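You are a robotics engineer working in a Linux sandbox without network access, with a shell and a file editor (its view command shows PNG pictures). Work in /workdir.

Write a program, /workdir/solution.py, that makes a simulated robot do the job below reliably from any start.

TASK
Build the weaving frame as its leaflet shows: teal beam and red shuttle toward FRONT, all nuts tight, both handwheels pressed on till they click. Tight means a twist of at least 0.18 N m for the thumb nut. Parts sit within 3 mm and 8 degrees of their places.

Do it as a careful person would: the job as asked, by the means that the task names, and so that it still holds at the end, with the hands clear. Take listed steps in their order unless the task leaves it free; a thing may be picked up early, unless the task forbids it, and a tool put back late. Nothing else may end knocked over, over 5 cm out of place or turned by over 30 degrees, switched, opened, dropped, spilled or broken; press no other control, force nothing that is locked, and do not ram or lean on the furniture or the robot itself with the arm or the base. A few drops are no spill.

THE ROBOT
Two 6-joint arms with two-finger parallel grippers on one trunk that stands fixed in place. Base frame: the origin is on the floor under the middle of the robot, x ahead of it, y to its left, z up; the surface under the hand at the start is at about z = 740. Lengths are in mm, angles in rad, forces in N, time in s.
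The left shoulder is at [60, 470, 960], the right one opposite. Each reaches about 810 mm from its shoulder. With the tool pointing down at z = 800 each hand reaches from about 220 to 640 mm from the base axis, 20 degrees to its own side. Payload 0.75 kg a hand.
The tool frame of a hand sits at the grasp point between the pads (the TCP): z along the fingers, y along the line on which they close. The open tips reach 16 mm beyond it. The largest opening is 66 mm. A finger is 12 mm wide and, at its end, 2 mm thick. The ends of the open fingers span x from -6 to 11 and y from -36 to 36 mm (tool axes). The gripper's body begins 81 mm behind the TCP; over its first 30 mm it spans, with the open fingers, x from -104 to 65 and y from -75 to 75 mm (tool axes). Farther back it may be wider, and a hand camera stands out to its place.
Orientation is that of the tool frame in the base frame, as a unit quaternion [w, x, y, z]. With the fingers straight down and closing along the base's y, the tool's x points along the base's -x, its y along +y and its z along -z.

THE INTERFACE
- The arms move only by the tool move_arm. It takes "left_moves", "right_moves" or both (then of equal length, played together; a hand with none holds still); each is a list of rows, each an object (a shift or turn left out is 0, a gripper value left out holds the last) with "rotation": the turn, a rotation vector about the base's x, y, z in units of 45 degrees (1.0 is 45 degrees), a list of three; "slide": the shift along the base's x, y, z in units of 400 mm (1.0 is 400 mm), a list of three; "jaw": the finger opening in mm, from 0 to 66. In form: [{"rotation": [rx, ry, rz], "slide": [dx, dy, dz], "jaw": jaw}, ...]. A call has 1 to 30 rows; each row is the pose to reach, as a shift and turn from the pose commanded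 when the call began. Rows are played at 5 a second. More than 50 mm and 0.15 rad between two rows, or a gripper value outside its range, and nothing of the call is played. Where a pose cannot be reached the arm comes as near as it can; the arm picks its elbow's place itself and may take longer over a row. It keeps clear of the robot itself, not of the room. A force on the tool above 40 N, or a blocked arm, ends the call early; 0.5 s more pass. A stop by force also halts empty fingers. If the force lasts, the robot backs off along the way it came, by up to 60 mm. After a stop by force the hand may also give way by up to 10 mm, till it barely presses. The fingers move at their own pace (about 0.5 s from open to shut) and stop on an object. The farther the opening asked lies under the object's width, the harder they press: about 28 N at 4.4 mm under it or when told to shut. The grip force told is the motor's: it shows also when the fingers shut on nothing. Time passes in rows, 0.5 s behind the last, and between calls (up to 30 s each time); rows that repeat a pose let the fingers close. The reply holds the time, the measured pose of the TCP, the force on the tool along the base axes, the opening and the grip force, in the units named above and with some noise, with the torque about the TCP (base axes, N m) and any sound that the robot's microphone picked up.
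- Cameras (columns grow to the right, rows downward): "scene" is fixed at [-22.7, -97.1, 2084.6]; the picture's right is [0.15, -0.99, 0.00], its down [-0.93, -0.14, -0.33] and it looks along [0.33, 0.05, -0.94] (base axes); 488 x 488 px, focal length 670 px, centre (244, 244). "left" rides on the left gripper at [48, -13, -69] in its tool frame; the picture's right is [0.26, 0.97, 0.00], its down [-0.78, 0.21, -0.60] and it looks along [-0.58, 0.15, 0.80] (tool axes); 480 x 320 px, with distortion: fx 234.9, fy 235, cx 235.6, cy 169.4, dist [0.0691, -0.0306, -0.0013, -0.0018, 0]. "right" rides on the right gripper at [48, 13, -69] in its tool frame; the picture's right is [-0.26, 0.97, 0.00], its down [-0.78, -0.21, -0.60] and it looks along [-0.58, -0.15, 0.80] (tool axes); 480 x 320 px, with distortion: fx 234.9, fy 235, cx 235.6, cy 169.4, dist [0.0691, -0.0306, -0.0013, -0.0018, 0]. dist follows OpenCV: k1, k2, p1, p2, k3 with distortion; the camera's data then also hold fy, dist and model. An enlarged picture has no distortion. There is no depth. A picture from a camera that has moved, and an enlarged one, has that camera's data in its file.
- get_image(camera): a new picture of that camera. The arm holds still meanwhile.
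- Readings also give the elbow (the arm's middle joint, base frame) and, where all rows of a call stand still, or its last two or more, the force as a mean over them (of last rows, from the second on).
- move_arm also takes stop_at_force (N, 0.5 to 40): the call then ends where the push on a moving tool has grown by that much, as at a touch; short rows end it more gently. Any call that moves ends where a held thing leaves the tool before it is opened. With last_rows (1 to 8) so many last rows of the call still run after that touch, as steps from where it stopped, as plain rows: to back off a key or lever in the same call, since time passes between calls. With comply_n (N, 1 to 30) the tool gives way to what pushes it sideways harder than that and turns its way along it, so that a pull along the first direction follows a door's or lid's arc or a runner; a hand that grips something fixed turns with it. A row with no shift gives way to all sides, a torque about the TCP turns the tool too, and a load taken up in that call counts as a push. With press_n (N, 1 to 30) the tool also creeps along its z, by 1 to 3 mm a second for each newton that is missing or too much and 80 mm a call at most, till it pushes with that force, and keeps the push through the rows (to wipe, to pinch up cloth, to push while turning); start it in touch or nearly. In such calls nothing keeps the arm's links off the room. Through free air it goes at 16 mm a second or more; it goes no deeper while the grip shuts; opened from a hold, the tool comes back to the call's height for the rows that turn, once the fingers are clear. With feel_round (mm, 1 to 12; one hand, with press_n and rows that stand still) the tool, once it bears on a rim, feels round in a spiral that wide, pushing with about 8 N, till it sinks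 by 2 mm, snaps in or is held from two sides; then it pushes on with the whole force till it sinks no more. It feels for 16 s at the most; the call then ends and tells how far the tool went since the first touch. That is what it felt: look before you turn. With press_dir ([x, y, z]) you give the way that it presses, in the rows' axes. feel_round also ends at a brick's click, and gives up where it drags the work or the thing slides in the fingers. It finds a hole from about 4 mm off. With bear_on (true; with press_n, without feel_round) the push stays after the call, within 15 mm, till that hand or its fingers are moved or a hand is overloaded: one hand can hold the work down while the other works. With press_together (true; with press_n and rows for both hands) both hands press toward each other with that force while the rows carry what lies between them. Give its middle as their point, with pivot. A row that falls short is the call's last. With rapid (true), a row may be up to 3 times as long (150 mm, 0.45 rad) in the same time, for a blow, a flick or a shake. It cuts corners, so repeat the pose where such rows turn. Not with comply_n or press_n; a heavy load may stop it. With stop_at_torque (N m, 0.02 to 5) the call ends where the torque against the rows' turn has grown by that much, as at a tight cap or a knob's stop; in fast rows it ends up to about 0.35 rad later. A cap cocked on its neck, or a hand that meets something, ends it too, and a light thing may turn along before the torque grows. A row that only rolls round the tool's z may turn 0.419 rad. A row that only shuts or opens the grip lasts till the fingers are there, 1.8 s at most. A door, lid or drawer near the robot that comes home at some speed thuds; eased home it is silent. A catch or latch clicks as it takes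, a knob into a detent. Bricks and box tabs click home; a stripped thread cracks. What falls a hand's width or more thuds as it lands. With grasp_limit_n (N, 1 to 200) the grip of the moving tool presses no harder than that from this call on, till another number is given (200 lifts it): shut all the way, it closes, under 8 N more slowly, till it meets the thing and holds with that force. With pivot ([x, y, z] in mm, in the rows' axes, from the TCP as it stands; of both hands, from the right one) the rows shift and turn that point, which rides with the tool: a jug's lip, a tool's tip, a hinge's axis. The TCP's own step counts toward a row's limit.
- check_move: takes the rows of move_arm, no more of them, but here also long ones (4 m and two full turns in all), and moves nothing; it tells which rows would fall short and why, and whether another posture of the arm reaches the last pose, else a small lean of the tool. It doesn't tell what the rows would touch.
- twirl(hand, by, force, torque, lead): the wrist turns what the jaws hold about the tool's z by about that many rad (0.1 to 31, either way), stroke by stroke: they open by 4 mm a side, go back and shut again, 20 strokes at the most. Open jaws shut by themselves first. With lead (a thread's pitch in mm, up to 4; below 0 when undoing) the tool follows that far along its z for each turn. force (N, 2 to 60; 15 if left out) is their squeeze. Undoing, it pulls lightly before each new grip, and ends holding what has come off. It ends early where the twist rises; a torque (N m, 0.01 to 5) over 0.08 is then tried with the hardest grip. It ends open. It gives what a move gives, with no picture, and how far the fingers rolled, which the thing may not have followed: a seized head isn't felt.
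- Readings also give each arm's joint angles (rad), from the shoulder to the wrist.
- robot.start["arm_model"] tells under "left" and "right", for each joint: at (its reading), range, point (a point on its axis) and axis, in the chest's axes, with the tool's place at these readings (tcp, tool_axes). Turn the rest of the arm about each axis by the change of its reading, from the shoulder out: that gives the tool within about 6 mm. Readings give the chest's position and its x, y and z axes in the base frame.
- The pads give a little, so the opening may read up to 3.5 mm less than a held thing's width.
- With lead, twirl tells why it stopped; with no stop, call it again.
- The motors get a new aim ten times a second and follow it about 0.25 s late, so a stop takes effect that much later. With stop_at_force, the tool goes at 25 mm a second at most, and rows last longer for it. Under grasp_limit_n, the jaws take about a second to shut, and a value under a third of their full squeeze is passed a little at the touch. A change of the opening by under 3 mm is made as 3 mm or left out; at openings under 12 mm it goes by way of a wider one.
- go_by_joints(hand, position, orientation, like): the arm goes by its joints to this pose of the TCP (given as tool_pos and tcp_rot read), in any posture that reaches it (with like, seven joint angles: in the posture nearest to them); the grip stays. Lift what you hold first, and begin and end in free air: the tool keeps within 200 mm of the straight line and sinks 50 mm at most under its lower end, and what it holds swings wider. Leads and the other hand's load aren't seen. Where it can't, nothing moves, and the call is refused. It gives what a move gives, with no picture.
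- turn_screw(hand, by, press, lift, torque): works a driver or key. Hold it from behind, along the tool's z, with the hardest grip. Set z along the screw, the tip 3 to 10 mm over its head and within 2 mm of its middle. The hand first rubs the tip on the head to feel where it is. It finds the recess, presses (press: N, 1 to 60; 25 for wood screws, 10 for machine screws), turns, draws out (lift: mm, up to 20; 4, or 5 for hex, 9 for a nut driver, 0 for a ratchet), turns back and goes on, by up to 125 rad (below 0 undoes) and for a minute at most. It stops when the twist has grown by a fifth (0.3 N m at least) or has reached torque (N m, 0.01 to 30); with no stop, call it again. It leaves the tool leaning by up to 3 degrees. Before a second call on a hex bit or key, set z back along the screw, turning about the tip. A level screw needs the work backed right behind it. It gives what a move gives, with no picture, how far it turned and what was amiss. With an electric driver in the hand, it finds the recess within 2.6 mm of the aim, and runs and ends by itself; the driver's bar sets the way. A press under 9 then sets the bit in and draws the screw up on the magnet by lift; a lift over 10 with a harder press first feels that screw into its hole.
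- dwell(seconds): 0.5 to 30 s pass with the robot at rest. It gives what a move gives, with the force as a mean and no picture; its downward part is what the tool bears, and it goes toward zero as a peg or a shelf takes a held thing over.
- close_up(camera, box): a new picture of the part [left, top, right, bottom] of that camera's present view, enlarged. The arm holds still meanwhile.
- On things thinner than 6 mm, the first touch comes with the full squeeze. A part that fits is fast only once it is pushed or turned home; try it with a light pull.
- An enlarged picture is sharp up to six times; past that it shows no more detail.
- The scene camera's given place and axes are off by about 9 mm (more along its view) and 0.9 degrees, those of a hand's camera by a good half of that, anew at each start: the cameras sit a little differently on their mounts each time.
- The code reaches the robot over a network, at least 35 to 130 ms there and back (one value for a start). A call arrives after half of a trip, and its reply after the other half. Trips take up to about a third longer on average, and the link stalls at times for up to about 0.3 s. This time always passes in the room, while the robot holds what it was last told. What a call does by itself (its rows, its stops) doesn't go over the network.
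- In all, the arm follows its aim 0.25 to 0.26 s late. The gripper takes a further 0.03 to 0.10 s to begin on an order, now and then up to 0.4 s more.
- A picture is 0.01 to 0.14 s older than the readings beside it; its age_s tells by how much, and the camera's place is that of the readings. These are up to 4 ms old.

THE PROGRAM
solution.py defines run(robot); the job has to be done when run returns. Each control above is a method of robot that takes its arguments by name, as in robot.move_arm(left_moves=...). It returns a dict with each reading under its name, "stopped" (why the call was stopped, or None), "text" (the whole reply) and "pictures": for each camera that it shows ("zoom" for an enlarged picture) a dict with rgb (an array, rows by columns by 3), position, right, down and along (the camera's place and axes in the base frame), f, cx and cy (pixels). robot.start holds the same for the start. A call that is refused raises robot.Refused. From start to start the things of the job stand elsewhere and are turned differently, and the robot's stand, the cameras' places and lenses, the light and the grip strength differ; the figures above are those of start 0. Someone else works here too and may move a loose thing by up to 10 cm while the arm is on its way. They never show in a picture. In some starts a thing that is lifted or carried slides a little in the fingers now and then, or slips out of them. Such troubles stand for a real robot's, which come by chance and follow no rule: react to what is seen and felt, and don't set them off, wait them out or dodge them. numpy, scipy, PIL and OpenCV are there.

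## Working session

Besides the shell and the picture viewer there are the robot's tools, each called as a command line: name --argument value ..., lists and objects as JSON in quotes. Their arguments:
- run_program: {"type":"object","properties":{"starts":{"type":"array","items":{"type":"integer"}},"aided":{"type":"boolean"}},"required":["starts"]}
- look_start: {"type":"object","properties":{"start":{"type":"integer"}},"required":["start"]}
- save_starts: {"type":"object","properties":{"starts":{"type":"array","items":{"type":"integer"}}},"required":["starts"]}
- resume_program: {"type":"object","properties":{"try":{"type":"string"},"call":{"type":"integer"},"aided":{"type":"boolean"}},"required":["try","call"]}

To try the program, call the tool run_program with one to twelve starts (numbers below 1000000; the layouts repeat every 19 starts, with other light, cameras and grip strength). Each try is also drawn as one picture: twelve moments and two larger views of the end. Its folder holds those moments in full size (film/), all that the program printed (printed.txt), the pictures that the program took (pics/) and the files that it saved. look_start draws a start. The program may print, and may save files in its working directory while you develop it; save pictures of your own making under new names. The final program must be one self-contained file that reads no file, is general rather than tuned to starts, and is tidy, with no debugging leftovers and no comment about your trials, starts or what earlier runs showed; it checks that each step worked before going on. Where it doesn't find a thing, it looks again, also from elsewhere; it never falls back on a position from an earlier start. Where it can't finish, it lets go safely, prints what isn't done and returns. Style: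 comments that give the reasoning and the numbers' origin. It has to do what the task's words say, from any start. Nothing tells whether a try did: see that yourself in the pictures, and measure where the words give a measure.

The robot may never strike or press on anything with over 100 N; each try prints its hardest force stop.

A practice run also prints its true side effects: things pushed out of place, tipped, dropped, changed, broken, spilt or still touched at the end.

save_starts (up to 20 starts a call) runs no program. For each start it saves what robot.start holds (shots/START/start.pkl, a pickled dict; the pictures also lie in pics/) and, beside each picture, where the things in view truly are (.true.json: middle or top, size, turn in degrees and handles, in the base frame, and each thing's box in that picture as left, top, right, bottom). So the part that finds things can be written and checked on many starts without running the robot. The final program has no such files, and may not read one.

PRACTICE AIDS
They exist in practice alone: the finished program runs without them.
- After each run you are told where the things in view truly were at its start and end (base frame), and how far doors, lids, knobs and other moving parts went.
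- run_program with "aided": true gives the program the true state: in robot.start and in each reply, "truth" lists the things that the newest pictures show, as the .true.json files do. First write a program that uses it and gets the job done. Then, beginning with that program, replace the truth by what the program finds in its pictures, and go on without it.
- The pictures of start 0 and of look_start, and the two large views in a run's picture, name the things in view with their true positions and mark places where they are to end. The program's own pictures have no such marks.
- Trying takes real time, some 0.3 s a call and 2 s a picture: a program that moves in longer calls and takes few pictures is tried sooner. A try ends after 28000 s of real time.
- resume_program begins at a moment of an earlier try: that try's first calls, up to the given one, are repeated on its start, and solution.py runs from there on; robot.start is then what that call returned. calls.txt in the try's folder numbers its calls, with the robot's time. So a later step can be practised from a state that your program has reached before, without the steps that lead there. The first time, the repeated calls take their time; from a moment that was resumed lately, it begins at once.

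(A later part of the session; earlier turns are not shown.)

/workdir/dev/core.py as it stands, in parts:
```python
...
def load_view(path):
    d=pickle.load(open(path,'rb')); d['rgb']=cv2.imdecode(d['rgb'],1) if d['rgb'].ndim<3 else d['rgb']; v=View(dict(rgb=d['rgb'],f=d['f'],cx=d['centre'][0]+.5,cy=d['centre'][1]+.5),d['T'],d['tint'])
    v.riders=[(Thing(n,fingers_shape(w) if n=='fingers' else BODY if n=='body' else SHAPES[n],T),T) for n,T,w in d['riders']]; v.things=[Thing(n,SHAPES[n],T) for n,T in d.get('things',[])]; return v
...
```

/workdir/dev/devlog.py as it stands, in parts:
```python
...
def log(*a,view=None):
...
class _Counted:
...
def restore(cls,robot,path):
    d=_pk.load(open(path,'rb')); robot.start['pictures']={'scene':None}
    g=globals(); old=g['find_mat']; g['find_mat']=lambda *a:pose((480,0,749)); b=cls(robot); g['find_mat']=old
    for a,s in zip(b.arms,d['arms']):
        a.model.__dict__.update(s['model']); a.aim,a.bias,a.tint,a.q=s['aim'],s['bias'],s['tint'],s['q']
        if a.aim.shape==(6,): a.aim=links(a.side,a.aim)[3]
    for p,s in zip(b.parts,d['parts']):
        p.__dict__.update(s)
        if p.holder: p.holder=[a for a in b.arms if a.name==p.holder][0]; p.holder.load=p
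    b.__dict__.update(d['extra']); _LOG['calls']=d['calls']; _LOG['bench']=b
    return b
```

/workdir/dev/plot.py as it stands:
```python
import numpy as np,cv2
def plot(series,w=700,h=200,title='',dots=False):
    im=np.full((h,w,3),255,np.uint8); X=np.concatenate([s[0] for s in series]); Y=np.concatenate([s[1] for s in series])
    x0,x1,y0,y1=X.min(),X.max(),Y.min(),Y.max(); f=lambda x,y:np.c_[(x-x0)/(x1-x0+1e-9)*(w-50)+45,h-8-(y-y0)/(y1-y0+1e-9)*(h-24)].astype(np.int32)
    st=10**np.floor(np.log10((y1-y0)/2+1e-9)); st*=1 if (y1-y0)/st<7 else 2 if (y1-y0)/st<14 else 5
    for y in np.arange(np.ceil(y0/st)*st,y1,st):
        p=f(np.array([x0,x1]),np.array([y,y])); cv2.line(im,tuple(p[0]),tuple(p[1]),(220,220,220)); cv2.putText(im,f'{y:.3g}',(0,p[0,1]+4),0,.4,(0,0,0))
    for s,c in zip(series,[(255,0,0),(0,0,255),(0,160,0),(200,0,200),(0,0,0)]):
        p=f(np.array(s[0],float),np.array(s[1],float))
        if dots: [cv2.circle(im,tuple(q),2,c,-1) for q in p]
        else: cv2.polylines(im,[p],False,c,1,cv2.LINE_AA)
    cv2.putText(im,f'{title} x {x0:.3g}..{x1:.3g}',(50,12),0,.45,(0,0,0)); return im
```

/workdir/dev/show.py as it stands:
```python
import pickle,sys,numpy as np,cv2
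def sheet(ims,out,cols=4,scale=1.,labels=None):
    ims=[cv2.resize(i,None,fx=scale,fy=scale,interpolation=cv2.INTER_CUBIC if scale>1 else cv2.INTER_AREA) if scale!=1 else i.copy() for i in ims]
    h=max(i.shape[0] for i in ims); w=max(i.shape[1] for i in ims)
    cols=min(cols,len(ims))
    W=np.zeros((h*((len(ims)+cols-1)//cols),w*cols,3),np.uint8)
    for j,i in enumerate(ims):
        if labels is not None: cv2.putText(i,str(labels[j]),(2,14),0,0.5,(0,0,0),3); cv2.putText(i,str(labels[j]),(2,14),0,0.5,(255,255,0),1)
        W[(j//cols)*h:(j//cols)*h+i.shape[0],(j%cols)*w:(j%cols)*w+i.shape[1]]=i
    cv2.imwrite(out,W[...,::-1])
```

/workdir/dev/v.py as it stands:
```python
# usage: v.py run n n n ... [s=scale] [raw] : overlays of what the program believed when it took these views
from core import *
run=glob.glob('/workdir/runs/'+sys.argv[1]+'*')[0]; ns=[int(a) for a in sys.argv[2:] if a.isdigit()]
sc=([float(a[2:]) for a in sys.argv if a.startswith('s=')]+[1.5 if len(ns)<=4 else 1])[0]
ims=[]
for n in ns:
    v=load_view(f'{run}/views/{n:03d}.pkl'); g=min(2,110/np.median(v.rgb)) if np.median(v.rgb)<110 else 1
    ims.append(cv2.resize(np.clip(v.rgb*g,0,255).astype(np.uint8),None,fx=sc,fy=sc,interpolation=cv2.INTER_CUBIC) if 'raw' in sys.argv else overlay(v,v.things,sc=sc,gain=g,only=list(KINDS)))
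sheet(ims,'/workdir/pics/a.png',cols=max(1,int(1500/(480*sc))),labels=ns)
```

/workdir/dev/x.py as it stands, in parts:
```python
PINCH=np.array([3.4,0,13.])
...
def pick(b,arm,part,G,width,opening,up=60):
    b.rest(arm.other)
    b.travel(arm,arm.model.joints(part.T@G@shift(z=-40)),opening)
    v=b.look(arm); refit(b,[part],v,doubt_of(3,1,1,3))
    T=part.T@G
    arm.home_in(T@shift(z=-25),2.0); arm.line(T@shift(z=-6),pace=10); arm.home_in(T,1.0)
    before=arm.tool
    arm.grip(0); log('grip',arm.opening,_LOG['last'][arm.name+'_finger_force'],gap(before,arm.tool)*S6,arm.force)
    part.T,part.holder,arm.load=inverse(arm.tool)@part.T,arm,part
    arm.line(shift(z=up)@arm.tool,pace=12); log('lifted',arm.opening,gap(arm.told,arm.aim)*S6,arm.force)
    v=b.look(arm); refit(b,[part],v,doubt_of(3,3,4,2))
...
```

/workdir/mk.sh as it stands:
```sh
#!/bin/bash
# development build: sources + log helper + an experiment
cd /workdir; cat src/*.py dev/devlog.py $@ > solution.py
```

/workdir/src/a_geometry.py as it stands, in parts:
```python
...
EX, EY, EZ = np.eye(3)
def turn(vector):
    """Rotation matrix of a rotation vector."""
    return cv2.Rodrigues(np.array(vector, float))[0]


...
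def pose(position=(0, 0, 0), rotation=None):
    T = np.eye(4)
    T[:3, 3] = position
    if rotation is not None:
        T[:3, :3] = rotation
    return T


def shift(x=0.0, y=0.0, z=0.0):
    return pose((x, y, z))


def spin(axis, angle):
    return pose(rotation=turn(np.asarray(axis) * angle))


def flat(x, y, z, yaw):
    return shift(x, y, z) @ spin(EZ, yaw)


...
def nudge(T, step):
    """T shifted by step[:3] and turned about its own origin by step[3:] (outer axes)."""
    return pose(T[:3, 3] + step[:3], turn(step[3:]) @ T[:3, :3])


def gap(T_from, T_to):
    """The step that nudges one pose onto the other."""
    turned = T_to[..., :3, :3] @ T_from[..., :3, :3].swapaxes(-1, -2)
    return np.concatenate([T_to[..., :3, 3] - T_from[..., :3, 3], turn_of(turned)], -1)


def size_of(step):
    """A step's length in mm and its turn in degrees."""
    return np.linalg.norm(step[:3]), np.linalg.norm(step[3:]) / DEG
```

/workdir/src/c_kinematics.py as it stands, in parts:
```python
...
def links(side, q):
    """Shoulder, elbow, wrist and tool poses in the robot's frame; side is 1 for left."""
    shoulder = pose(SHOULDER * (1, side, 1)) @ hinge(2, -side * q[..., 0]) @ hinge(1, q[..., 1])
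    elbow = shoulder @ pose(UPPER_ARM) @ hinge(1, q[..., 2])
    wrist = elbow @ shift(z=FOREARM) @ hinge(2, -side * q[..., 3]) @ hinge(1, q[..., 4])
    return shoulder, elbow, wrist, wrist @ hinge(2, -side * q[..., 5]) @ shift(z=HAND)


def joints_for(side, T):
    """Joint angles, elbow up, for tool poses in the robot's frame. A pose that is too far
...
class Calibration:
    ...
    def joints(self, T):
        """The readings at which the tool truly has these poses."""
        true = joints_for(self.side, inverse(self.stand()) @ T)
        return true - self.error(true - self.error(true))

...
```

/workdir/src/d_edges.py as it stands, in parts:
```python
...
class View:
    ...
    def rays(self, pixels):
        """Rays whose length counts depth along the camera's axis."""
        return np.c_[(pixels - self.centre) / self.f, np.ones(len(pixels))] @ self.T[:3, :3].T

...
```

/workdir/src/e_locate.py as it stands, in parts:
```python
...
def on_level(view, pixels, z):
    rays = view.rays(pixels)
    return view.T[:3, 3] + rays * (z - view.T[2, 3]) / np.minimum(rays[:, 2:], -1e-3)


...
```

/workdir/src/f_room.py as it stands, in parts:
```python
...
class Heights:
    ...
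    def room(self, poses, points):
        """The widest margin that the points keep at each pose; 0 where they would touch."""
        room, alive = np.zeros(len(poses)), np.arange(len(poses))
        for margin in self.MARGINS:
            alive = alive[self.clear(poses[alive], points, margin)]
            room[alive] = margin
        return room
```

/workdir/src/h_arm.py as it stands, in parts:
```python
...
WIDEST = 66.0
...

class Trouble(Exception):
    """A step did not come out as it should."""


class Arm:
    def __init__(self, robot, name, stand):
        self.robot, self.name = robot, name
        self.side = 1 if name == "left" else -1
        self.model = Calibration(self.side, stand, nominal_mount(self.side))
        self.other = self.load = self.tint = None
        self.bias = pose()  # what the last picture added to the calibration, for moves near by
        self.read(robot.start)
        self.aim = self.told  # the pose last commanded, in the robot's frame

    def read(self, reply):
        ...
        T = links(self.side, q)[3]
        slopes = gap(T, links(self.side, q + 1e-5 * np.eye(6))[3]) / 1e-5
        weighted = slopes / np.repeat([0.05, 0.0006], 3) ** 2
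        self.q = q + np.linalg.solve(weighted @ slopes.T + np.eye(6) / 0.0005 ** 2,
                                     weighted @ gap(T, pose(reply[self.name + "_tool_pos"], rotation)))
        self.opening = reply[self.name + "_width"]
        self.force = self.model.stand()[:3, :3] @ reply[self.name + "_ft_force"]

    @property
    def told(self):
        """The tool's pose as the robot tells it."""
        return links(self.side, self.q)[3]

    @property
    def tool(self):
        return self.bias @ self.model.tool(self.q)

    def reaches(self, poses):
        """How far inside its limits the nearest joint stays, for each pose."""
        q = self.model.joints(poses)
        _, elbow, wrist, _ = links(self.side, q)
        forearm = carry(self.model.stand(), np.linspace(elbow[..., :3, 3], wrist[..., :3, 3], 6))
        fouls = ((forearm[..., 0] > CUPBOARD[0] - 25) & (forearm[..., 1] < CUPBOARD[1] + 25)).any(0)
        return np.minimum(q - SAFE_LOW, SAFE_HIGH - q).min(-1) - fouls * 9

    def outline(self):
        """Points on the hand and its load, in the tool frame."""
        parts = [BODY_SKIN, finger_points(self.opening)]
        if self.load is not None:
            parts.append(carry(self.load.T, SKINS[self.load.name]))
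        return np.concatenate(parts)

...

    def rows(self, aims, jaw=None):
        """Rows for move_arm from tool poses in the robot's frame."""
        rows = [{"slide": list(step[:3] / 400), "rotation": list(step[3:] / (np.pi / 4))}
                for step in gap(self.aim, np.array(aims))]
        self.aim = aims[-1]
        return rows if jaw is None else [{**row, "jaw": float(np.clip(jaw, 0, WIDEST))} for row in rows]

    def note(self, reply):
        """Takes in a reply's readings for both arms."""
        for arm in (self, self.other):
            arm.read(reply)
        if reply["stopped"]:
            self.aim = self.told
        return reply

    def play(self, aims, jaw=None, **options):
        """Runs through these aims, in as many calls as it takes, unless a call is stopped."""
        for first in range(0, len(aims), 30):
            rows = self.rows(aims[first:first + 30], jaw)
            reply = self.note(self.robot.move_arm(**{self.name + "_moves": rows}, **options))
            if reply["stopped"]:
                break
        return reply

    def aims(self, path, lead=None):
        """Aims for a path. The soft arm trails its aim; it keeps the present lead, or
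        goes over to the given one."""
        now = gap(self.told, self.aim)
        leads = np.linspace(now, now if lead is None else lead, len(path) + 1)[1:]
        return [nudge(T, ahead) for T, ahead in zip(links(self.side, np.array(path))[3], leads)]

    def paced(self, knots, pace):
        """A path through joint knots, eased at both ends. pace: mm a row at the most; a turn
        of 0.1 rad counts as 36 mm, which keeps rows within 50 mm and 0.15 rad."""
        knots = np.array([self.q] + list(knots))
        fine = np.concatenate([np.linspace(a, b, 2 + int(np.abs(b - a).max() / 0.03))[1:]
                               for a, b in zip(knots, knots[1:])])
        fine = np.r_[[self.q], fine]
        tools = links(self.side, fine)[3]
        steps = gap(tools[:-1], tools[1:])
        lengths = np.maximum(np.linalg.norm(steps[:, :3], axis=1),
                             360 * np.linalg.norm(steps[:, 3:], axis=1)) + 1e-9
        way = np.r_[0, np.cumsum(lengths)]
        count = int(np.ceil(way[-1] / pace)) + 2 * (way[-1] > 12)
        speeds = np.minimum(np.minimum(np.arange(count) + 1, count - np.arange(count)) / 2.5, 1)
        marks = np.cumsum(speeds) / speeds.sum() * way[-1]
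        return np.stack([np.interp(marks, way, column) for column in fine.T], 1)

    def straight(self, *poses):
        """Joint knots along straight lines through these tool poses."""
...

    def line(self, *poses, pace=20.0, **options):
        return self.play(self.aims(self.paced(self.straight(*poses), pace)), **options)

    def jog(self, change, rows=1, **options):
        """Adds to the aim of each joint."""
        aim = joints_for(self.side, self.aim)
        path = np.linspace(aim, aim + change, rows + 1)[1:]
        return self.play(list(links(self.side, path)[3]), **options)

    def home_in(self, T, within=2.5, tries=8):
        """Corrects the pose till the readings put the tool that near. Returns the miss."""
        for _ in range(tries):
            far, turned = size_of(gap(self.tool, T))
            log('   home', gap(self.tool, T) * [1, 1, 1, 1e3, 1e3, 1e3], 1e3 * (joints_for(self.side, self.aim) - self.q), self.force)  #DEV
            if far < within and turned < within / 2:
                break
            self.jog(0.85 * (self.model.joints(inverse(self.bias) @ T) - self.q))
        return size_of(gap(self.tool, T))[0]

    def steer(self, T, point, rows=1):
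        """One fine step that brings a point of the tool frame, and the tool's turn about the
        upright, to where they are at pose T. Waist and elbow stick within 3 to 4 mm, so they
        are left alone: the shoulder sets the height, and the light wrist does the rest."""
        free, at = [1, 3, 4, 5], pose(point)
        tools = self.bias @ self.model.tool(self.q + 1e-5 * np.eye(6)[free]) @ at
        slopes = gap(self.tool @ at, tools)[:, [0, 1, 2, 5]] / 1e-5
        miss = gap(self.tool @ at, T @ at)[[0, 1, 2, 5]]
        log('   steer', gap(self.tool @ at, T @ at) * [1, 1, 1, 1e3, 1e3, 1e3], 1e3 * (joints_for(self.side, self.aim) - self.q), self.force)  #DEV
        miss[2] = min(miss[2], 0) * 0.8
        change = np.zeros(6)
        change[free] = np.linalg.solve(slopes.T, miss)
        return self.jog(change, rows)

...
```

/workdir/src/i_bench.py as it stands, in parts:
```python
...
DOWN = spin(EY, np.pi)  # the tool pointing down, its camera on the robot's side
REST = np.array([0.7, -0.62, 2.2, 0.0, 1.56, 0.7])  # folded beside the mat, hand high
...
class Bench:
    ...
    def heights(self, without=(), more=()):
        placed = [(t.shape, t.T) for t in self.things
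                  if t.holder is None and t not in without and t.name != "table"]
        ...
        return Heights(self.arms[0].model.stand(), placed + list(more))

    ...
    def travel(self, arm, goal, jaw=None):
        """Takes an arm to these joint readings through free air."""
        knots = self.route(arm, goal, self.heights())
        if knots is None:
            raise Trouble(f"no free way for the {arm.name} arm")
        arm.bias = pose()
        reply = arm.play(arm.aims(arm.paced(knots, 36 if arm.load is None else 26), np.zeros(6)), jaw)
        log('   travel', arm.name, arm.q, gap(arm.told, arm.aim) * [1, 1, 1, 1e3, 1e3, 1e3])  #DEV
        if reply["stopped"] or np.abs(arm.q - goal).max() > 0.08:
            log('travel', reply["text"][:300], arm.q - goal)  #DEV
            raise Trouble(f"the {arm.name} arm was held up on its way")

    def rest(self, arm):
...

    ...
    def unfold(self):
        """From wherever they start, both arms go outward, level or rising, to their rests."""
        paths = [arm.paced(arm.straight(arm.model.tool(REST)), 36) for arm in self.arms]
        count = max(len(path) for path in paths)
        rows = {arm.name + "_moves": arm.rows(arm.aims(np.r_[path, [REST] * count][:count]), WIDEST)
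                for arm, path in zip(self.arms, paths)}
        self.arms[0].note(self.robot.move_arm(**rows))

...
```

View /workdir/pics/a.png

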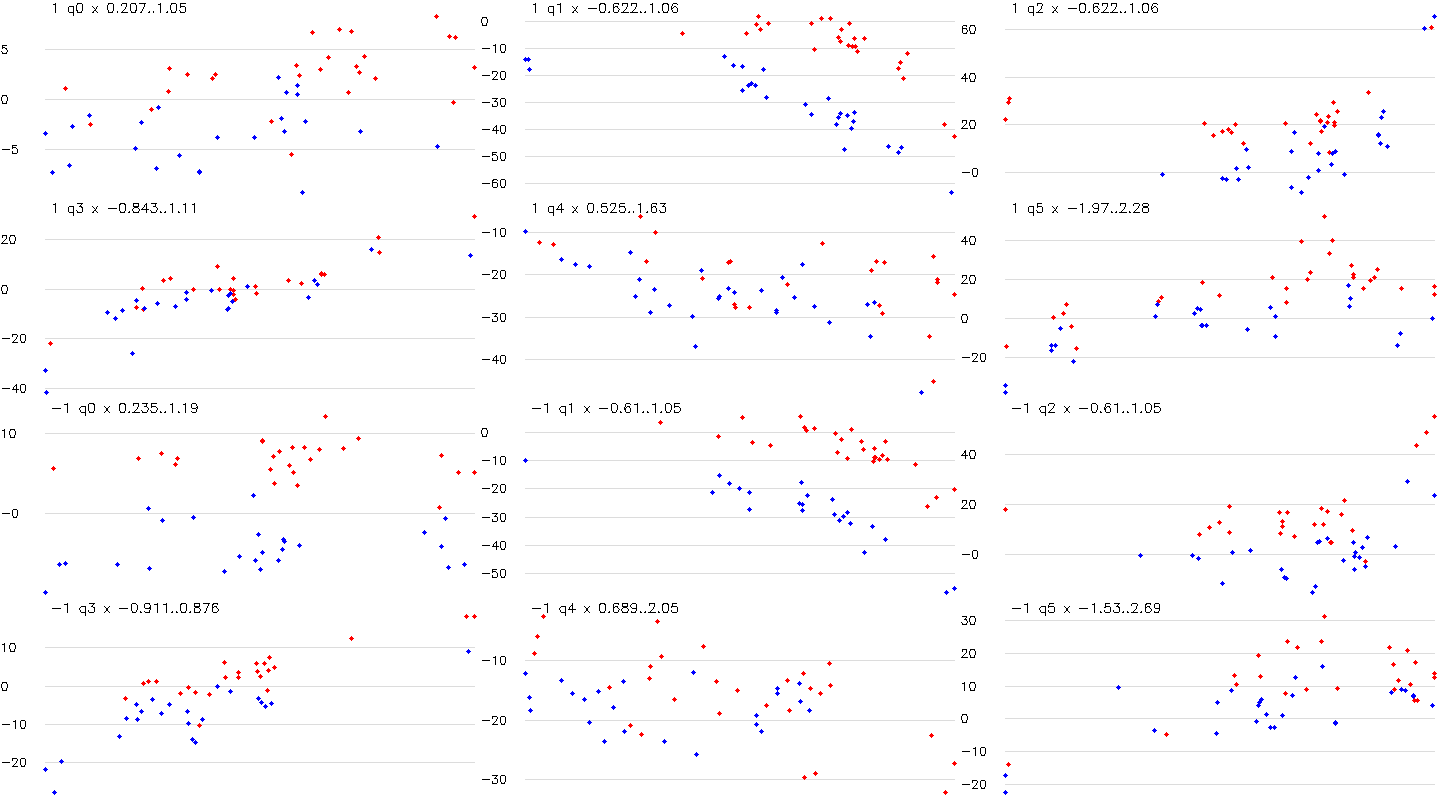

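```bash
cd /workdir && cat > dev/t28.py <<'EOF'
from core import *
from plot import plot
from scipy.optimize import least_squares
def jac(side,q):
    T=links(side,q)[3]; return gap(T,links(side,q+1e-5*np.eye(6))[3]).T/1e-5
def lever(side,q,p):
    z=lambda y:(links(side,y)[3]@np.r_[p,1])[...,2]
    return np.stack([(z(q+1e-5*e)-z(q))/1e-5 for e in np.eye(6)],1)/100
S=[]
for st in (0,7,13):
  D0,D=pickle.load(open(f'/workdir/runs/021_start{st}/D.pkl','rb'))
  for side in (1,-1):
    d=[x for x in D if x[0]==side and x[6] is not None]
    q=np.array([x[2] for x in d]); A=np.array([x[1] for x in d]); dirs=[]
    for x in d:
        p=joints_for(side,x[6]); s=np.zeros(6)
        for a,b_ in zip(p,p[1:]): s=np.clip(s+(b_-a)/.012,-1,1)
        dirs.append(s)
    tau=np.array([jac(side,x[2]).T@np.r_[np.array(x[3])/1e3,x[4]] for x in d])
    S.append(dict(side=side,q=q,A=A,dirs=np.array(dirs),l1=lever(side,q,[0,0,-100.]),l2=lever(side,q,[-100,0,-100.])-lever(side,q,[0,0,-100.]),T0=D0[side<0][1],tau=tau,q0=D0[side<0][2]))
def U(s,o):
    A=s['A'].copy(); A[:,:3,3]+=o[:3]; A[:,:3,:3]=A[:,:3,:3]@turn(o[3:]/1e3); return (joints_for(s['side'],A)-s['q'])*1e3
def X(s,j):
    q=s['q']; c=[s['dirs'][:,j]]
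    if j==1: c+=[np.sin(q[:,1]+.2),np.sin(q[:,1]+q[:,2]),s['l1'][:,j]]
    if j==2: c+=[np.sin(q[:,1]+q[:,2]),s['l1'][:,j]]
    if j>2: c+=[s['l1'][:,j],s['l2'][:,j]]
    return np.array(c).T
def res(p,show=False):
    Us=[U(s,o) for s,o in zip(S,p.reshape(-1,6))]; out=[]
    for j in range(6):
        ok=np.concatenate([np.abs(s['dirs'][:,j])>.99 for s in S]); x=np.concatenate([X(s,j) for s in S])[ok]; y=np.concatenate([u[:,j] for u in Us])[ok]
        c=np.linalg.lstsq(x,y,rcond=None)[0]; out.append(y-x@c)
        if show:
            print(j,c.round(2),out[-1].std().round(2),[np.linalg.lstsq(X(s,j)[np.abs(s['dirs'][:,j])>.99],u[np.abs(s['dirs'][:,j])>.99,j],rcond=None)[0][0].round(1) for s,u in zip(S,Us)])
            ims.append(plot([(np.concatenate([s['q'][:,j] for s in S])[ok][x[:,0]*k>0],y[x[:,0]*k>0]) for k in (1,-1)],480,240,f'q{j}',True))
    return np.concatenate(out)
r=least_squares(res,np.zeros(36),loss='soft_l1',f_scale=2); ims=[]; res(r.x,True)
for s,o in zip(S,r.x.reshape(-1,6)):
    A=pose(s['T0'][:3,3]+[0,0,3]+o[:3],DOWN[:3,:3]@turn(o[3:]/1e3)); print(o.round(1),(gap(s['T0'],A)*[1,1,1,1e3,1e3,1e3]).round(1),((joints_for(s['side'],A)-s['q0'])*1e3).round(1))
sheet(ims,'/workdir/pics/a.png',cols=3)
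EOF
python3 dev/t28.py; cp pics/a.png pics/b.png; python3 dev/v.py 021_start0 18 s=1.5 raw; cp pics/a.png pics/c.png;  python3 dev/v.py 021_start0 18 s=1.5; python3 -c "
import cv2,numpy as np
a=np.concatenate([cv2.imread('pics/c.png')[:,:720],cv2.imread('pics/a.png')[:,:720]],1); b=cv2.imread('pics/b.png'); cv2.imwrite('pics/a.png',np.r_[a,b[:,:1440]])"
```

```text
0 [4.3] 2.34 [np.float64(2.6), np.float64(5.3), np.float64(3.8), np.float64(4.0), np.float64(5.3), np.float64(4.8)]
1 [ 12.96 -11.63   0.36   2.59] 3.87 [np.float64(13.3), np.float64(13.0), np.float64(11.7), np.float64(13.7), np.float64(12.7), np.float64(13.1)]
2 [ 7.88 -1.61  2.92] 5.47 [np.float64(9.3), np.float64(8.8), np.float64(7.9), np.float64(6.8), np.float64(6.3), np.float64(8.0)]
3 [2.87 9.74 0.97] 2.96 [np.float64(3.1), np.float64(3.5), np.float64(3.4), np.float64(2.7), np.float64(1.7), np.float64(3.1)]
4 [2.41 3.66 1.29] 3.86 [np.float64(2.4), np.float64(2.1), np.float64(2.0), np.float64(2.7), np.float64(2.4), np.float64(2.7)]
5 [5.91 0.   0.67] 3.8 [np.float64(7.3), np.float64(5.4), np.float64(5.8), np.float64(5.8), np.float64(5.0), np.float64(6.4)]
[ 1.8 -1.8  7.   2.1 -2.5  6.3] [  1.8  -1.8  10.  -15.9 -19.4  -1.6] [  1.1 -14.8 -11.   -2.1   0.8  -0.1]
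[ 1.5  0.6  5.8 -1.7 -2.4 -4. ] [  1.5   0.6   8.8  16.3 -19.    1.4] [ -0.9 -15.4  -7.9  -0.6  -1.7  -2.2]
[ 0.5 -0.7  6.2  3.  -1.5  4. ] [  0.5  -0.7   9.2 -19.4 -16.2  -0.3] [  0.4 -16.4  -6.5  -0.8  -2.4   0.1]
[-0.6 -0.3  6.9 -3.5 -2.3 -4.9] [ -0.6  -0.3   9.9  23.2 -12.8  -0.7] [  0.8 -16.4  -8.8   0.1  -1.3   1.6]
[ 0.4 -0.6  8.8  2.9 -2.2  5.1] [  0.4  -0.6  11.8 -22.5 -16.1   0.8] [  0.  -17.9  -9.6  -0.2  -0.2   0.8]
[ 1.1  0.5  4.  -0.2 -0.4 -3.9] [  1.1   0.5   7.   10.1 -20.7  -0.1] [  0.3 -12.3  -8.   -1.   -2.7   0.4]
```

View /workdir/pics/a.png

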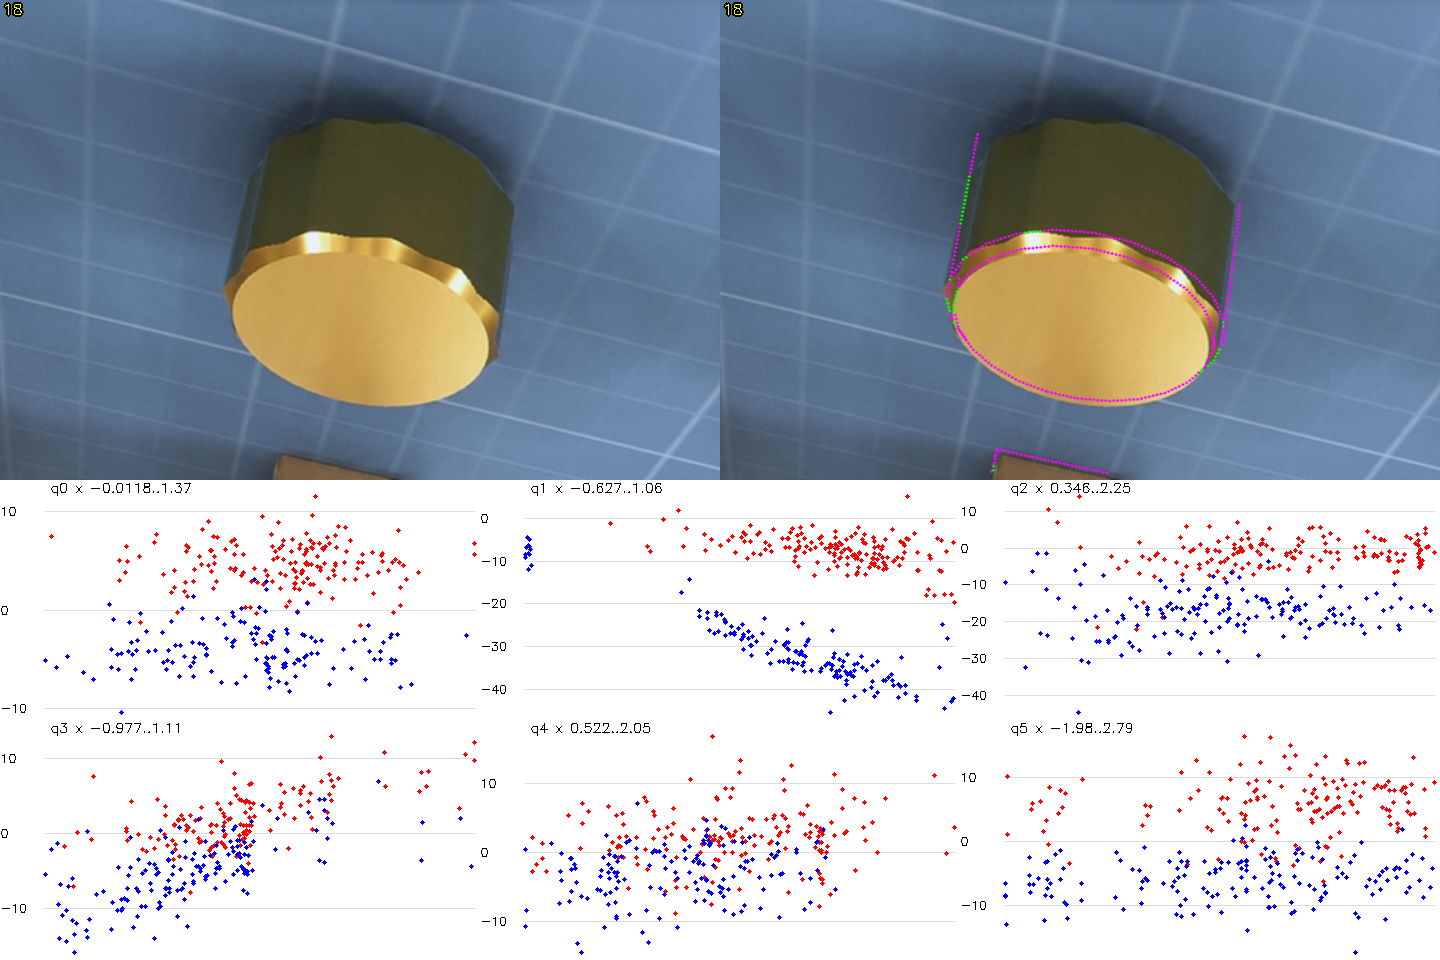

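```bash
cd /workdir && python3 - <<'EOF'
s=open('src/h_arm.py').read()
s=s.replace('''class Trouble(Exception):''','''def slack(q):
    """A joint sags under the arm's weight and sticks till its aim is well ahead. The lead
    (aim less reading) at the middle of that band and the band's half width, as measured
    by reversing each joint in many postures."""
    return (np.array([0, -12 - 13 * q[1], -9.5, 8 * q[3], 0, 0]) / 1000,
            np.array([4.3, 9.5 + 6.5 * q[1], 8.5, 3, 2.4, 6]) / 1000)


class Trouble(Exception):''')
s=s.replace('''        self.aim = self.told  # the pose last commanded, in the robot's frame
''','''        self.assume(0)
''')
s=s.replace('''    @property
    def told(self):
        """The tool's pose as the robot tells it."""
        return links(self.side, self.q)[3]
''','''    def assume(self, edge):
        """The robot does not tell its aim; it follows from where each joint is in its band."""
        middle, half = slack(self.q)
        self.aim = self.q + middle + edge * half

    @property
    def told(self):  #DEV
        return links(self.side, self.q)[3]  #DEV
''')
a=s.index('    def rows(self'); b=s.index('    def paced(')
s=s[:a]+'''    def rows(self, aims, jaw=None):
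        steps = gap(links(self.side, self.aim)[3], links(self.side, np.array(aims))[3])
        self.aim = aims[-1]
        grip = {} if jaw is None else {"jaw": float(np.clip(jaw, 0, WIDEST))}
        return [{"slide": list(step[:3] / 400), "rotation": list(step[3:] / (np.pi / 4)), **grip}
                for step in steps]

    def note(self, reply):
        """Takes in a reply's readings for both arms."""
        for arm in (self, self.other):
            arm.read(reply)
        if reply["stopped"]:
            self.assume(0)
        return reply

    def play(self, aims, jaw=None, **options):
        """Runs through these aims, in as many calls as it takes, unless a call is stopped."""
        for first in range(0, len(aims), 30):
            rows = self.rows(aims[first:first + 30], jaw)
            reply = self.note(self.robot.move_arm(**{self.name + "_moves": rows}, **options))
            if reply["stopped"]:
                break
        return reply

    def aims(self, path):
        """Aims for a path: each joint is led to the edge of its band, the way it is going.
        Also returns the edges at the end."""
        middle, half = slack(self.q)
        edge, last, aims = np.clip((self.aim - self.q - middle) / half, -1, 1), self.q, []
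        for q in path:
            edge, last = np.clip(edge + (q - last) / 0.003, -1, 1), q
            middle, half = slack(q)
            aims.append(q + middle + edge * half)
        return aims, edge

    def follow(self, path, jaw=None, **options):
        """Runs a path through free air."""
        aims, edge = self.aims(path)
        reply = self.play(aims, jaw, **options)
        if not reply["stopped"]:
            self.assume(edge)
        log('   follow', self.name, len(path), gap(self.tool, self.bias @ self.model.tool(path[-1])) * [1, 1, 1, 1e3, 1e3, 1e3], self.force)  #DEV
        return reply

'''+s[b:]
a=s.index('    def line(self'); b=s.index('    def steer(')
s=s[:a]+'''    def line(self, *poses, pace=20.0, **options):
        return self.follow(self.paced(self.straight(*poses), pace), **options)

    def jog(self, change, rows=1, **options):
        """Adds to the aim of each joint."""
        return self.play(np.linspace(self.aim, self.aim + change, rows + 1)[1:], **options)

    def home_in(self, T, within=2.5, tries=4):
        """Corrects the pose till the readings put the tool that near. Returns the miss."""
        for _ in range(tries):
            far, turned = size_of(gap(self.tool, T))
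            if far < within and turned < within / 2:
                break
            self.line(T)
        return size_of(gap(self.tool, T))[0]

'''+s[b:]
s=s.replace("1e3 * (joints_for(self.side, self.aim) - self.q)","1e3 * (self.aim - self.q)")
open('src/h_arm.py','w').write(s)
s=open('src/i_bench.py').read()
s=s.replace('''reply = arm.play(arm.aims(arm.paced(knots, 36 if arm.load is None else 26), np.zeros(6)), jaw)
        log('   travel', arm.name, arm.q, gap(arm.told, arm.aim) * [1, 1, 1, 1e3, 1e3, 1e3])  #DEV''','''reply = arm.follow(arm.paced(knots, 36 if arm.load is None else 26), jaw)''')
s=s.replace('''arm.rows(arm.aims(np.r_[path, [REST] * count][:count]), WIDEST)''','''arm.rows(arm.aims(np.r_[path, [REST] * count][:count])[0], WIDEST)''')
open('src/i_bench.py','w').write(s)
s=open('dev/devlog.py').read()
s=s.replace("        if a.aim.shape==(6,): a.aim=links(a.side,a.aim)[3]","        if a.aim.shape!=(6,): a.assume(0)")
open('dev/devlog.py','w').write(s)
EOF
sed -i 's/,gap(arm.told,arm.aim)\*S6//g' dev/x.py
grep CHECK runs/021*/log.txt
cat > dev/e21.py <<'EOF'
def run(robot):
    b=restore(Bench,_Counted(robot),'/workdir/runs/021_start0/state/44.pkl'); r=b.robot
    arm=b.arms[0]; b.rest(arm.other); rng=np.random.default_rng(2); R={}
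    def micro(T,g,kick=0):
        free=[1,3,4,5]; at=pose(PINCH)
        tools=arm.bias@arm.model.tool(arm.q+1e-5*np.eye(6)[free])@at
        sl=gap(arm.tool@at,tools)[:,[0,1,2,5]]/1e-5; miss=gap(arm.tool@at,T@at)[[0,1,2,5]]
        miss[2]=min(miss[2],0)*.8; miss[[0,1,3]]*=g
        ch=np.zeros(6); ch[free]=np.linalg.solve(sl.T,miss)
        if kick: arm.play([joints_for(1,shift(z=kick)@links(1,arm.aim+ch)[3]),arm.aim+ch])
        else: arm.jog(ch)
    def trans(T,g):
        m=gap(arm.tool@pose(PINCH),T@pose(PINCH)); m[2]=min(m[2],0)*.8; m[:2]*=g
        d=gap(arm.told,links(1,arm.model.joints(pose(m[:3])@arm.tool))[3])[:3]
        arm.play([joints_for(1,pose(d)@links(1,arm.aim)[3])])
    def joint(T,g):
        m=gap(arm.tool,T); m[2]=min(m[2],0); arm.jog(g*(arm.model.joints(nudge(arm.tool,m))-arm.q))
    V=dict(micro=lambda T:micro(T,.7),kick=lambda T:micro(T,.8,2.),trans=lambda T:trans(T,.7),joint=lambda T:joint(T,.7),line=lambda T:arm.line(T))
    n=0
    while n<5:
        T=flat(rng.uniform(-170,100),rng.uniform(50,380),rng.uniform(115,125),rng.uniform(-2,2))@spin(EY,-rng.uniform(0,.6)*(n%2))@DOWN
        if arm.reaches(T[None])[0]<.1 or b.heights().room(T[None],arm.outline())[0]<12: continue
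        n+=1
        for k,f in V.items():
            b.travel(arm,arm.model.joints(shift(*rng.uniform(-25,25,2),40)@T)); arm.line(shift(z=22)@T); arm.line(shift(z=7)@T); E=[gap(arm.tool@pose(PINCH),shift(z=7)@T@pose(PINCH))]
            for up in (5,4,3,2,1,0,-1,-3):
                f(shift(z=up)@T); E.append(gap(arm.tool@pose(PINCH),shift(z=up)@T@pose(PINCH)))
            E=np.array(E); R.setdefault(k,[]).append(E); log('RES',k,np.linalg.norm(E[:,:2],axis=1).round(1),E[:,2].round(1),(E[:,5]*1e3).round(0))
    for k,E in R.items():
        E=np.array(E); log('SUM',k,np.sqrt((E[:,:,:2]**2).sum(2).mean(0)),np.sqrt((E[:,:,2]**2).mean(0)),np.sqrt((E[:,:,5]**2).mean(0))*1e3)
EOF
./mk.sh dev/x.py dev/e21.py
```

```text
runs/021_start0/log.txt:[44 59s 79] CHECKPOINT 44
runs/021_start13/log.txt:[44 57s 74] CHECKPOINT 44
runs/021_start7/log.txt:[44 59s 76] CHECKPOINT 44
```

resume_program --try "021_start0" --call 44

```text
start 0: the program ran to its end; ended at 354 s after 277 calls; force stops 0; side effects: none; picture: runs/022_start0/film.png
truly, at the start (base frame, mm): frame base middle [515.0, -30.0, 790.0], turned -90.0 degrees; frame side middle [520.0, 125.0, 771.0], turned -91.0 degrees; frame side middle [520.0, 187.0, 771.0], turned -89.0 degrees; teal cloth beam middle [507.0, -282.0, 771.0], turned 0.0 degrees; cream warp beam middle [573.0, -282.0, 771.0], turned 0.0 degrees; bearing cap middle [462.0, 250.0, 760.0], turned 6.0 degrees; bearing cap middle [563.0, 339.0, 754.0], turned 9.0 degrees; bearing cap middle [549.0, 87.0, 756.0], turned -85.0 degrees; bearing cap middle [611.0, 277.0, 760.0], turned 0.0 degrees; heddle middle [628.0, -275.0, 796.0], turned -90.0 degrees; shed stick middle [452.0, -275.0, 773.0], turned -90.0 degrees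; red stick shuttle middle [405.0, -275.0, 773.0], turned -90.0 degrees; handwheel middle [346.0, -180.0, 772.0], turned -161.0 degrees; handwheel middle [346.0, -250.0, 772.0], turned -161.0 degrees; thumb nut middle [355.0, 240.0, 757.0], turned -90.0 degrees; thumb nut middle [355.0, 178.0, 757.0], turned -90.0 degrees
truly, at the end (base frame, mm): frame base middle [515.0, -30.0, 790.0], turned -90.0 degrees; frame side middle [520.0, 125.0, 771.0], turned -91.0 degrees; frame side middle [520.0, 187.0, 771.0], turned -89.0 degrees; teal cloth beam middle [507.0, -282.0, 771.0], turned 0.0 degrees; cream warp beam middle [573.0, -282.0, 771.0], turned 0.0 degrees; bearing cap middle [462.0, 250.0, 760.0], turned 6.0 degrees; bearing cap middle [563.0, 339.0, 754.0], turned 9.0 degrees; bearing cap middle [549.0, 87.0, 756.0], turned -85.0 degrees; bearing cap middle [611.0, 277.0, 760.0], turned 0.0 degrees; heddle middle [628.0, -275.0, 796.0], turned -90.0 degrees; shed stick middle [452.0, -275.0, 773.0], turned -90.0 degrees; red stick shuttle middle [405.0, -275.0, 773.0], turned -90.0 degrees; handwheel middle [346.0, -180.0, 772.0], turned -161.0 degrees; handwheel middle [346.0, -250.0, 772.0], turned -161.0 degrees; thumb nut middle [355.0, 240.0, 757.0], turned -90.0 degrees; thumb nut middle [355.0, 178.0, 757.0], turned -90.0 degrees
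```

```bash
cd /workdir && grep -E "SUM|RES" runs/022*/log.txt | cut -d']' -f2- | sort; grep follow runs/022*/log.txt | head -24
```

```text
 RES joint [0.2 0.4 0.4 1.8 1.9 0.6 0.5 0.7 0.4] [ 0.3  1.8  2.2  4.   3.1  2.   1.   0.1 -1.9] [ 2.  2.  2. -2. -4. -4. -4.  1.  4.]
 RES joint [0.6 0.8 0.9 1.  2.2 0.9 0.7 0.6 0.4] [-1.3  0.4  0.5 -0.3  0.  -0.8  0.4 -0.4 -2.1] [-1. -3. -3. -3. -3.  1.  4.  3.  2.]
 RES joint [1.5 1.5 1.5 1.2 2.8 2.  1.6 2.5 3.1] [-0.2 -1.2  1.   0.2  2.4  2.2  2.3  1.1 -1. ] [ 2.  2.  2.  2.  2.  1.  2.  3. -4.]
 RES joint [1.5 1.6 1.1 1.1 0.3 0.6 1.1 1.7 2.5] [ 0.9  1.3  0.6 -0.2 -0.6 -1.2  0.9  0.1 -1.1] [ 7.  8.  8.  8. -0. -0. -4. -5. -4.]
 RES joint [1.6 1.3 0.7 1.2 1.5 0.6 1.3 1.2 1. ] [ 0.   0.3  0.7 -0.1 -0.1 -1.  -0.4  0.6 -1.4] [ 3.  3.  3.  5. -1. -3. -7. -3. -2.]
 RES kick [0.4 1.  1.8 0.1 0.2 0.5 0.3 0.5 0.9] [-0.9  0.9  1.5  1.3  0.8 -0.1  0.2 -0.7 -2. ] [-1.  0. -1. -1. -1. -1. -1. -1.  7.]
 RES kick [0.5 1.1 1.2 0.4 0.8 0.6 0.6 0.4 0.4] [-0.3  0.2  0.4 -0.3 -0.9  0.1 -0.5  0.5 -1.3] [-2. -0. -0.  1.  0.  0.  0.  1.  1.]
 RES kick [1.  0.2 0.3 0.9 0.9 0.9 1.9 1.  0.7] [ 1.3  0.4 -0.3  0.1  0.6  1.2  0.2 -0.8 -0.3] [ 1.  0.  0.  0.  0.  0.  0. -1. -1.]
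 RES kick [1.4 1.6 1.3 1.8 1.8 1.3 0.6 1.7 0.6] [-2.2  0.9  0.4 -0.4  0.6 -0.1  0.6 -0.1 -0.7] [-7. -5. -5.  4.  6.  6.  0. -1. -4.]
 RES kick [2.  1.9 0.3 0.5 0.4 0.5 0.6 2.1 0.2] [-0.9 -0.6  0.6  2.   1.2  0.3 -0.5 -0.6 -0.4] [-6.  2. -0. -0. -0. -0. -0.  0.  3.]
 RES line [1.  0.7 2.1 0.8 3.2 0.7 1.8 1.7 1.2] [ 1.3  2.2  1.  -0.8 -1.9 -1.5  2.5 -0.6 -2. ] [-1.  4.  5. -4. -2. -0. -2.  4.  5.]
 RES line [1.  1.3 0.8 0.8 1.4 0.5 1.4 1.5 1.8] [-1.3 -0.1 -0.1  1.2  0.4  0.3 -0.8  1.3 -0.7] [ 1.  2.  1.  1.  1.  0. -2. -3. -4.]
 RES line [1.3 1.6 0.3 0.4 1.9 0.7 1.  0.4 1.2] [ 1.5  1.6  0.4 -0.6 -0.8 -1.3  0.8  0.7 -0.8] [ 5.  5. -5. -5.  6.  2. -5.  5.  1.]
 RES line [1.9 0.9 0.4 0.7 2.6 0.5 2.9 2.  0.8] [ 3.2  1.5  1.   0.1 -1.  -0.6 -0.4  0.4 -0.1] [ 6. -5. -5.  3.  3. -2.  1.  1.  4.]
 RES line [1.9 1.1 2.  0.8 1.6 0.9 0.5 0.6 0.5] [-0.9  3.5  0.8 -0.9 -3.1 -0.1  1.3  0.4 -1.2] [ 4. -1. -1. -2.  2. -2. -2. -2. -1.]
 RES micro [1.4 1.  1.  0.8 1.2 1.2 0.3 0.8 0.7] [ 0.1  0.7  1.2  0.3  0.4 -0.6  0.   0.7 -1.2] [ 1.  1.  1.  1. -5. -2. -3.  1.  1.]
 RES micro [1.5 0.5 0.3 1.1 1.  1.  0.3 1.2 0.2] [-2.   0.3 -0.1  1.   1.1  0.4 -0.4 -1.2 -0.5] [ 2.  2.  2.  2.  0. -0.  0.  0. -0.]
 RES micro [1.5 1.1 1.3 1.  0.5 1.1 1.3 0.8 0.3] [-0.4 -0.7 -0.6 -0.4  0.5  0.7  0.4 -0.1  0.5] [-2. -2. -2.  1.  5.  5.  5.  4.  2.]
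 RES micro [1.5 1.3 1.3 0.7 0.8 1.3 1.8 0.6 2.1] [-0.1  1.   0.2  0.8 -0.1  0.4  0.4 -0.5 -2.1] [-4. -2. -2.  1.  1.  2.  4.  4.  4.]
 RES micro [2.7 1.2 1.6 0.7 0.7 0.2 0.2 0.6 1.8] [-0.1  0.6  1.2  0.5 -0.4  0.5 -0.5 -1.3 -1.3] [-1. -2. -1. -0. -0.  0.  0. -0. -0.]
 RES trans [0.9 0.9 0.5 1.  1.1 1.1 1.1 1.1 0.4] [ 0.3 -1.3  0.4  1.1  0.4 -0.6 -0.2 -1.2 -0.8] [5. 5. 5. 5. 5. 5. 5. 5. 5.]
 RES trans [1.3 0.9 0.6 0.5 1.3 1.3 1.1 1.1 1.1] [-1.  -0.8  1.   0.4 -0.2  0.1 -0.3  0.4  0.1] [-3. -1. -0. -0. -3. -3. -3. -3. -3.]
 RES trans [1.3 2.5 3.5 1.6 0.1 0.2 0.4 0.5 1.3] [ 0.5  3.4  4.9  3.2  2.   1.  -0.2 -1.3 -2.4] [ 2. -1. -1. -1. -4. -4. -4. -4. -4.]
 RES trans [1.7 0.9 0.8 1.  1.3 1.5 1.9 0.9 0.7] [-1.1  0.1  0.4  0.5  0.5  0.2  1.   0.5 -0.3] [ 3.  2.  4.  4.  4.  4.  4. -0. -2.]
 RES trans [2.2 2.6 2.7 3.3 1.1 0.9 0.7 0.7 1.1] [ 1.1  2.   1.7  3.1  2.5  1.  -0.3 -0.4 -1.1] [-2. -2. -2. -3. -5. -5. -5. -5. -5.]
 SUM joint [1.19 1.22 1.01 1.29 1.93 1.08 1.11 1.52 1.86] [0.73 1.17 1.18 1.8  1.77 1.54 1.22 0.59 1.55] [3.68 4.33 4.02 4.44 2.67 2.46 4.57 3.07 3.27]
 SUM kick [1.21 1.29 1.16 0.96 1.   0.82 0.96 1.3  0.63] [1.28 0.66 0.76 1.1  0.84 0.57 0.44 0.58 1.15] [4.11 2.57 2.35 1.81 2.54 2.67 0.48 0.82 3.88]
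 SUM line [1.47 1.16 1.37 0.72 2.23 0.68 1.73 1.38 1.19] [1.83 2.09 0.74 0.82 1.72 0.93 1.37 0.78 1.14] [3.97 3.55 3.89 3.58 3.21 1.64 2.9  3.15 3.34]
 SUM micro [1.79 1.05 1.17 0.88 0.87 1.03 1.04 0.84 1.3 ] [0.92 0.7  0.83 0.67 0.6  0.54 0.36 0.89 1.27] [2.22 1.87 1.68 1.19 2.94 2.58 3.25 2.67 2.21]
 SUM trans [1.56 1.76 2.06 1.77 1.08 1.11 1.16 0.89 0.97] [0.86 1.9  2.37 2.07 1.44 0.71 0.53 0.88 1.25] [3.28 2.78 3.07 3.15 4.06 4.16 4.32 3.92 3.89]
[45 63s 47]    follow right 15 [-0.92 -2.56  3.63  6.07  1.98 -4.74] [1.28 1.81 2.1 ]
[46 68s 50]    follow left 19 [-1.09 -0.24  1.43  3.63 -2.73  5.55] [-1.81  4.6  -0.9 ]
[47 69s 52]    follow left 4 [-0.   -0.63  1.15 -5.42 -1.03 -0.34] [ 4.01 -5.3   0.29]
[48 70s 53]    follow left 3 [ 2.15 -1.69 -0.09  1.17  0.32 -1.2 ] [1.11 0.2  1.7 ]
[57 78s 59]    follow left 4 [-1.51  1.34  1.47  4.33 -2.21  0.62] [ 0.19 -0.1  -2.2 ]
[58 80s 60]    follow left 4 [-0.09 -0.49 -2.33 -2.73  1.01  0.7 ] [-1.7   2.    0.61]
[59 81s 61]    follow left 3 [ 0.71 -0.66  1.31 -1.9  -0.21  0.89] [ 0.91 -0.3   1.3 ]
[68 90s 69]    follow left 4 [-0.94  1.44 -1.32 -3.6  -1.04 -4.21] [-0.71 -0.3  -2.3 ]
[69 92s 70]    follow left 4 [-1.62 -0.75 -1.03  3.98  5.41  4.42] [ 2.5  -1.8   0.49]
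[70 93s 70]    follow left 3 [ 2.16  0.5   1.05  3.59 -0.33 -2.18] [ 0.71 -1.    1.9 ]
[79 101s 77]    follow left 4 [-1.53 -0.62  0.6   1.56  0.77 -3.01] [ 3.   -4.3  -0.21]
[80 103s 78]    follow left 4 [ 0.7  -0.27 -0.86 -3.06  2.25  5.11] [-3.4   3.8   0.81]
[81 104s 79]    follow left 3 [-0.11  0.29  0.34 -4.85 -6.58  1.91] [ 0.21 -1.5   2.2 ]
[90 112s 85]    follow left 4 [ 1.12 -0.98  0.88  2.86  1.96  0.59] [-0.41  0.2  -2.5 ]
[91 113s 86]    follow left 3 [ 0.11  0.21 -1.54  5.35 -0.36 -4.97] [ 3.8  -3.1  -0.11]
[92 114s 87]    follow left 3 [ 0.17  1.01  1.33 -3.62 -1.42 -1.05] [ 0.8 -0.6  0.5]
[93 115s 87]    follow left 1 [ 0.67 -0.08  2.24 -4.56  0.76  3.76] [ 2.3  -3.5  -0.51]
[94 116s 88]    follow left 1 [ 1.88 -0.8   1.02 -8.26 -5.81  4.86] [-1.01  0.7  -2.1 ]
[95 117s 89]    follow left 1 [-0.83 -0.3  -0.85  4.84 -1.87 -4.2 ] [ 1.09 -0.8  -1.4 ]
[96 118s 89]    follow left 1 [-3.04  0.22 -1.95  8.21  8.96 -1.78] [ 0.9 -0.4 -0.9]
[97 118s 90]    follow left 1 [-0.2   0.66 -1.48  0.99  3.16 -0.28] [-0.39 -0.7   1.6 ]
[98 119s 91]    follow left 1 [ 1.7  -0.18  2.51 -8.19 -8.27 -2.13] [-1.1  0.5  1.1]
[99 120s 92]    follow left 1 [ 0.5   1.53 -0.58  3.33 -0.31  3.72] [ 2.2  -3.9  -0.61]
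[100 121s 92]    follow left 1 [-0.98  0.62 -1.99  1.62  5.06  4.78] [ 2.7  -2.3  -0.21]
```

```bash
cd /workdir && cat > dev/t29.py <<'EOF'
from core import *
from scipy.optimize import least_squares
v=load_view('/workdir/runs/021_start0/views/018.pkl')
px=lambda a:(np.array(a,float)+.5)/1.5-.5
top=px([(233,297),(250,268),(300,252),(360,254),(420,273),(470,310),(489,350),(470,388),(410,405),(340,396),(275,365),(240,325)])
def f(p):
    P=on_level(v,top,p[2]); return np.linalg.norm(P[:,:2]-p[:2],axis=1)-p[3]
for z in (16,17,18):
    r=least_squares(lambda p:f(np.r_[p[:2],z,p[2]]),[-125,208,12]); print(z,r.x,r.fun.std())
    c=r.x[:2]
    for name,pts in (('bottom',[(272,140),(300,131),(335,120),(375,123),(415,123),(447,141),(478,158),(513,205)]),('chamfer',[(262,250),(310,233),(350,237),(392,239),(430,258),(462,273),(497,322)])):
        out=[]
        for ray in v.rays(px(pts)):
            o=v.T[:3,3]; a=ray[:2]@ray[:2]; b=2*ray[:2]@(o[:2]-c); cc=((o[:2]-c)**2).sum()-12.75**2; d=b*b-4*a*cc
            out.append((o+ray*(-b-np.sqrt(max(d,0)))/2/a)[2])
        print('  ',name,np.round(out,1))
EOF
python3 dev/t29.py
```

```text
16 [-123.64673766  208.41279809   11.85191736] 0.41970121297952573
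   bottom [2.  3.  2.8 3.2 2.4 2.9 2.7 2.5]
   chamfer [15.1 14.7 15.2 14.7 15.2 14.8 15.2]
17 [-125.15514087  208.28036156   11.70530953] 0.414509521210343
   bottom [3.5 4.4 4.1 4.4 3.7 4.2 4.  4.1]
   chamfer [16.3 15.9 16.3 15.8 16.3 16.  16.5]
18 [-126.66354387  208.14792499   11.5587017 ] 0.4093178294415492
   bottom [4.9 5.7 5.4 5.7 5.  5.5 5.3 5.6]
   chamfer [17.5 17.  17.4 16.9 17.5 17.1 17.9]
```

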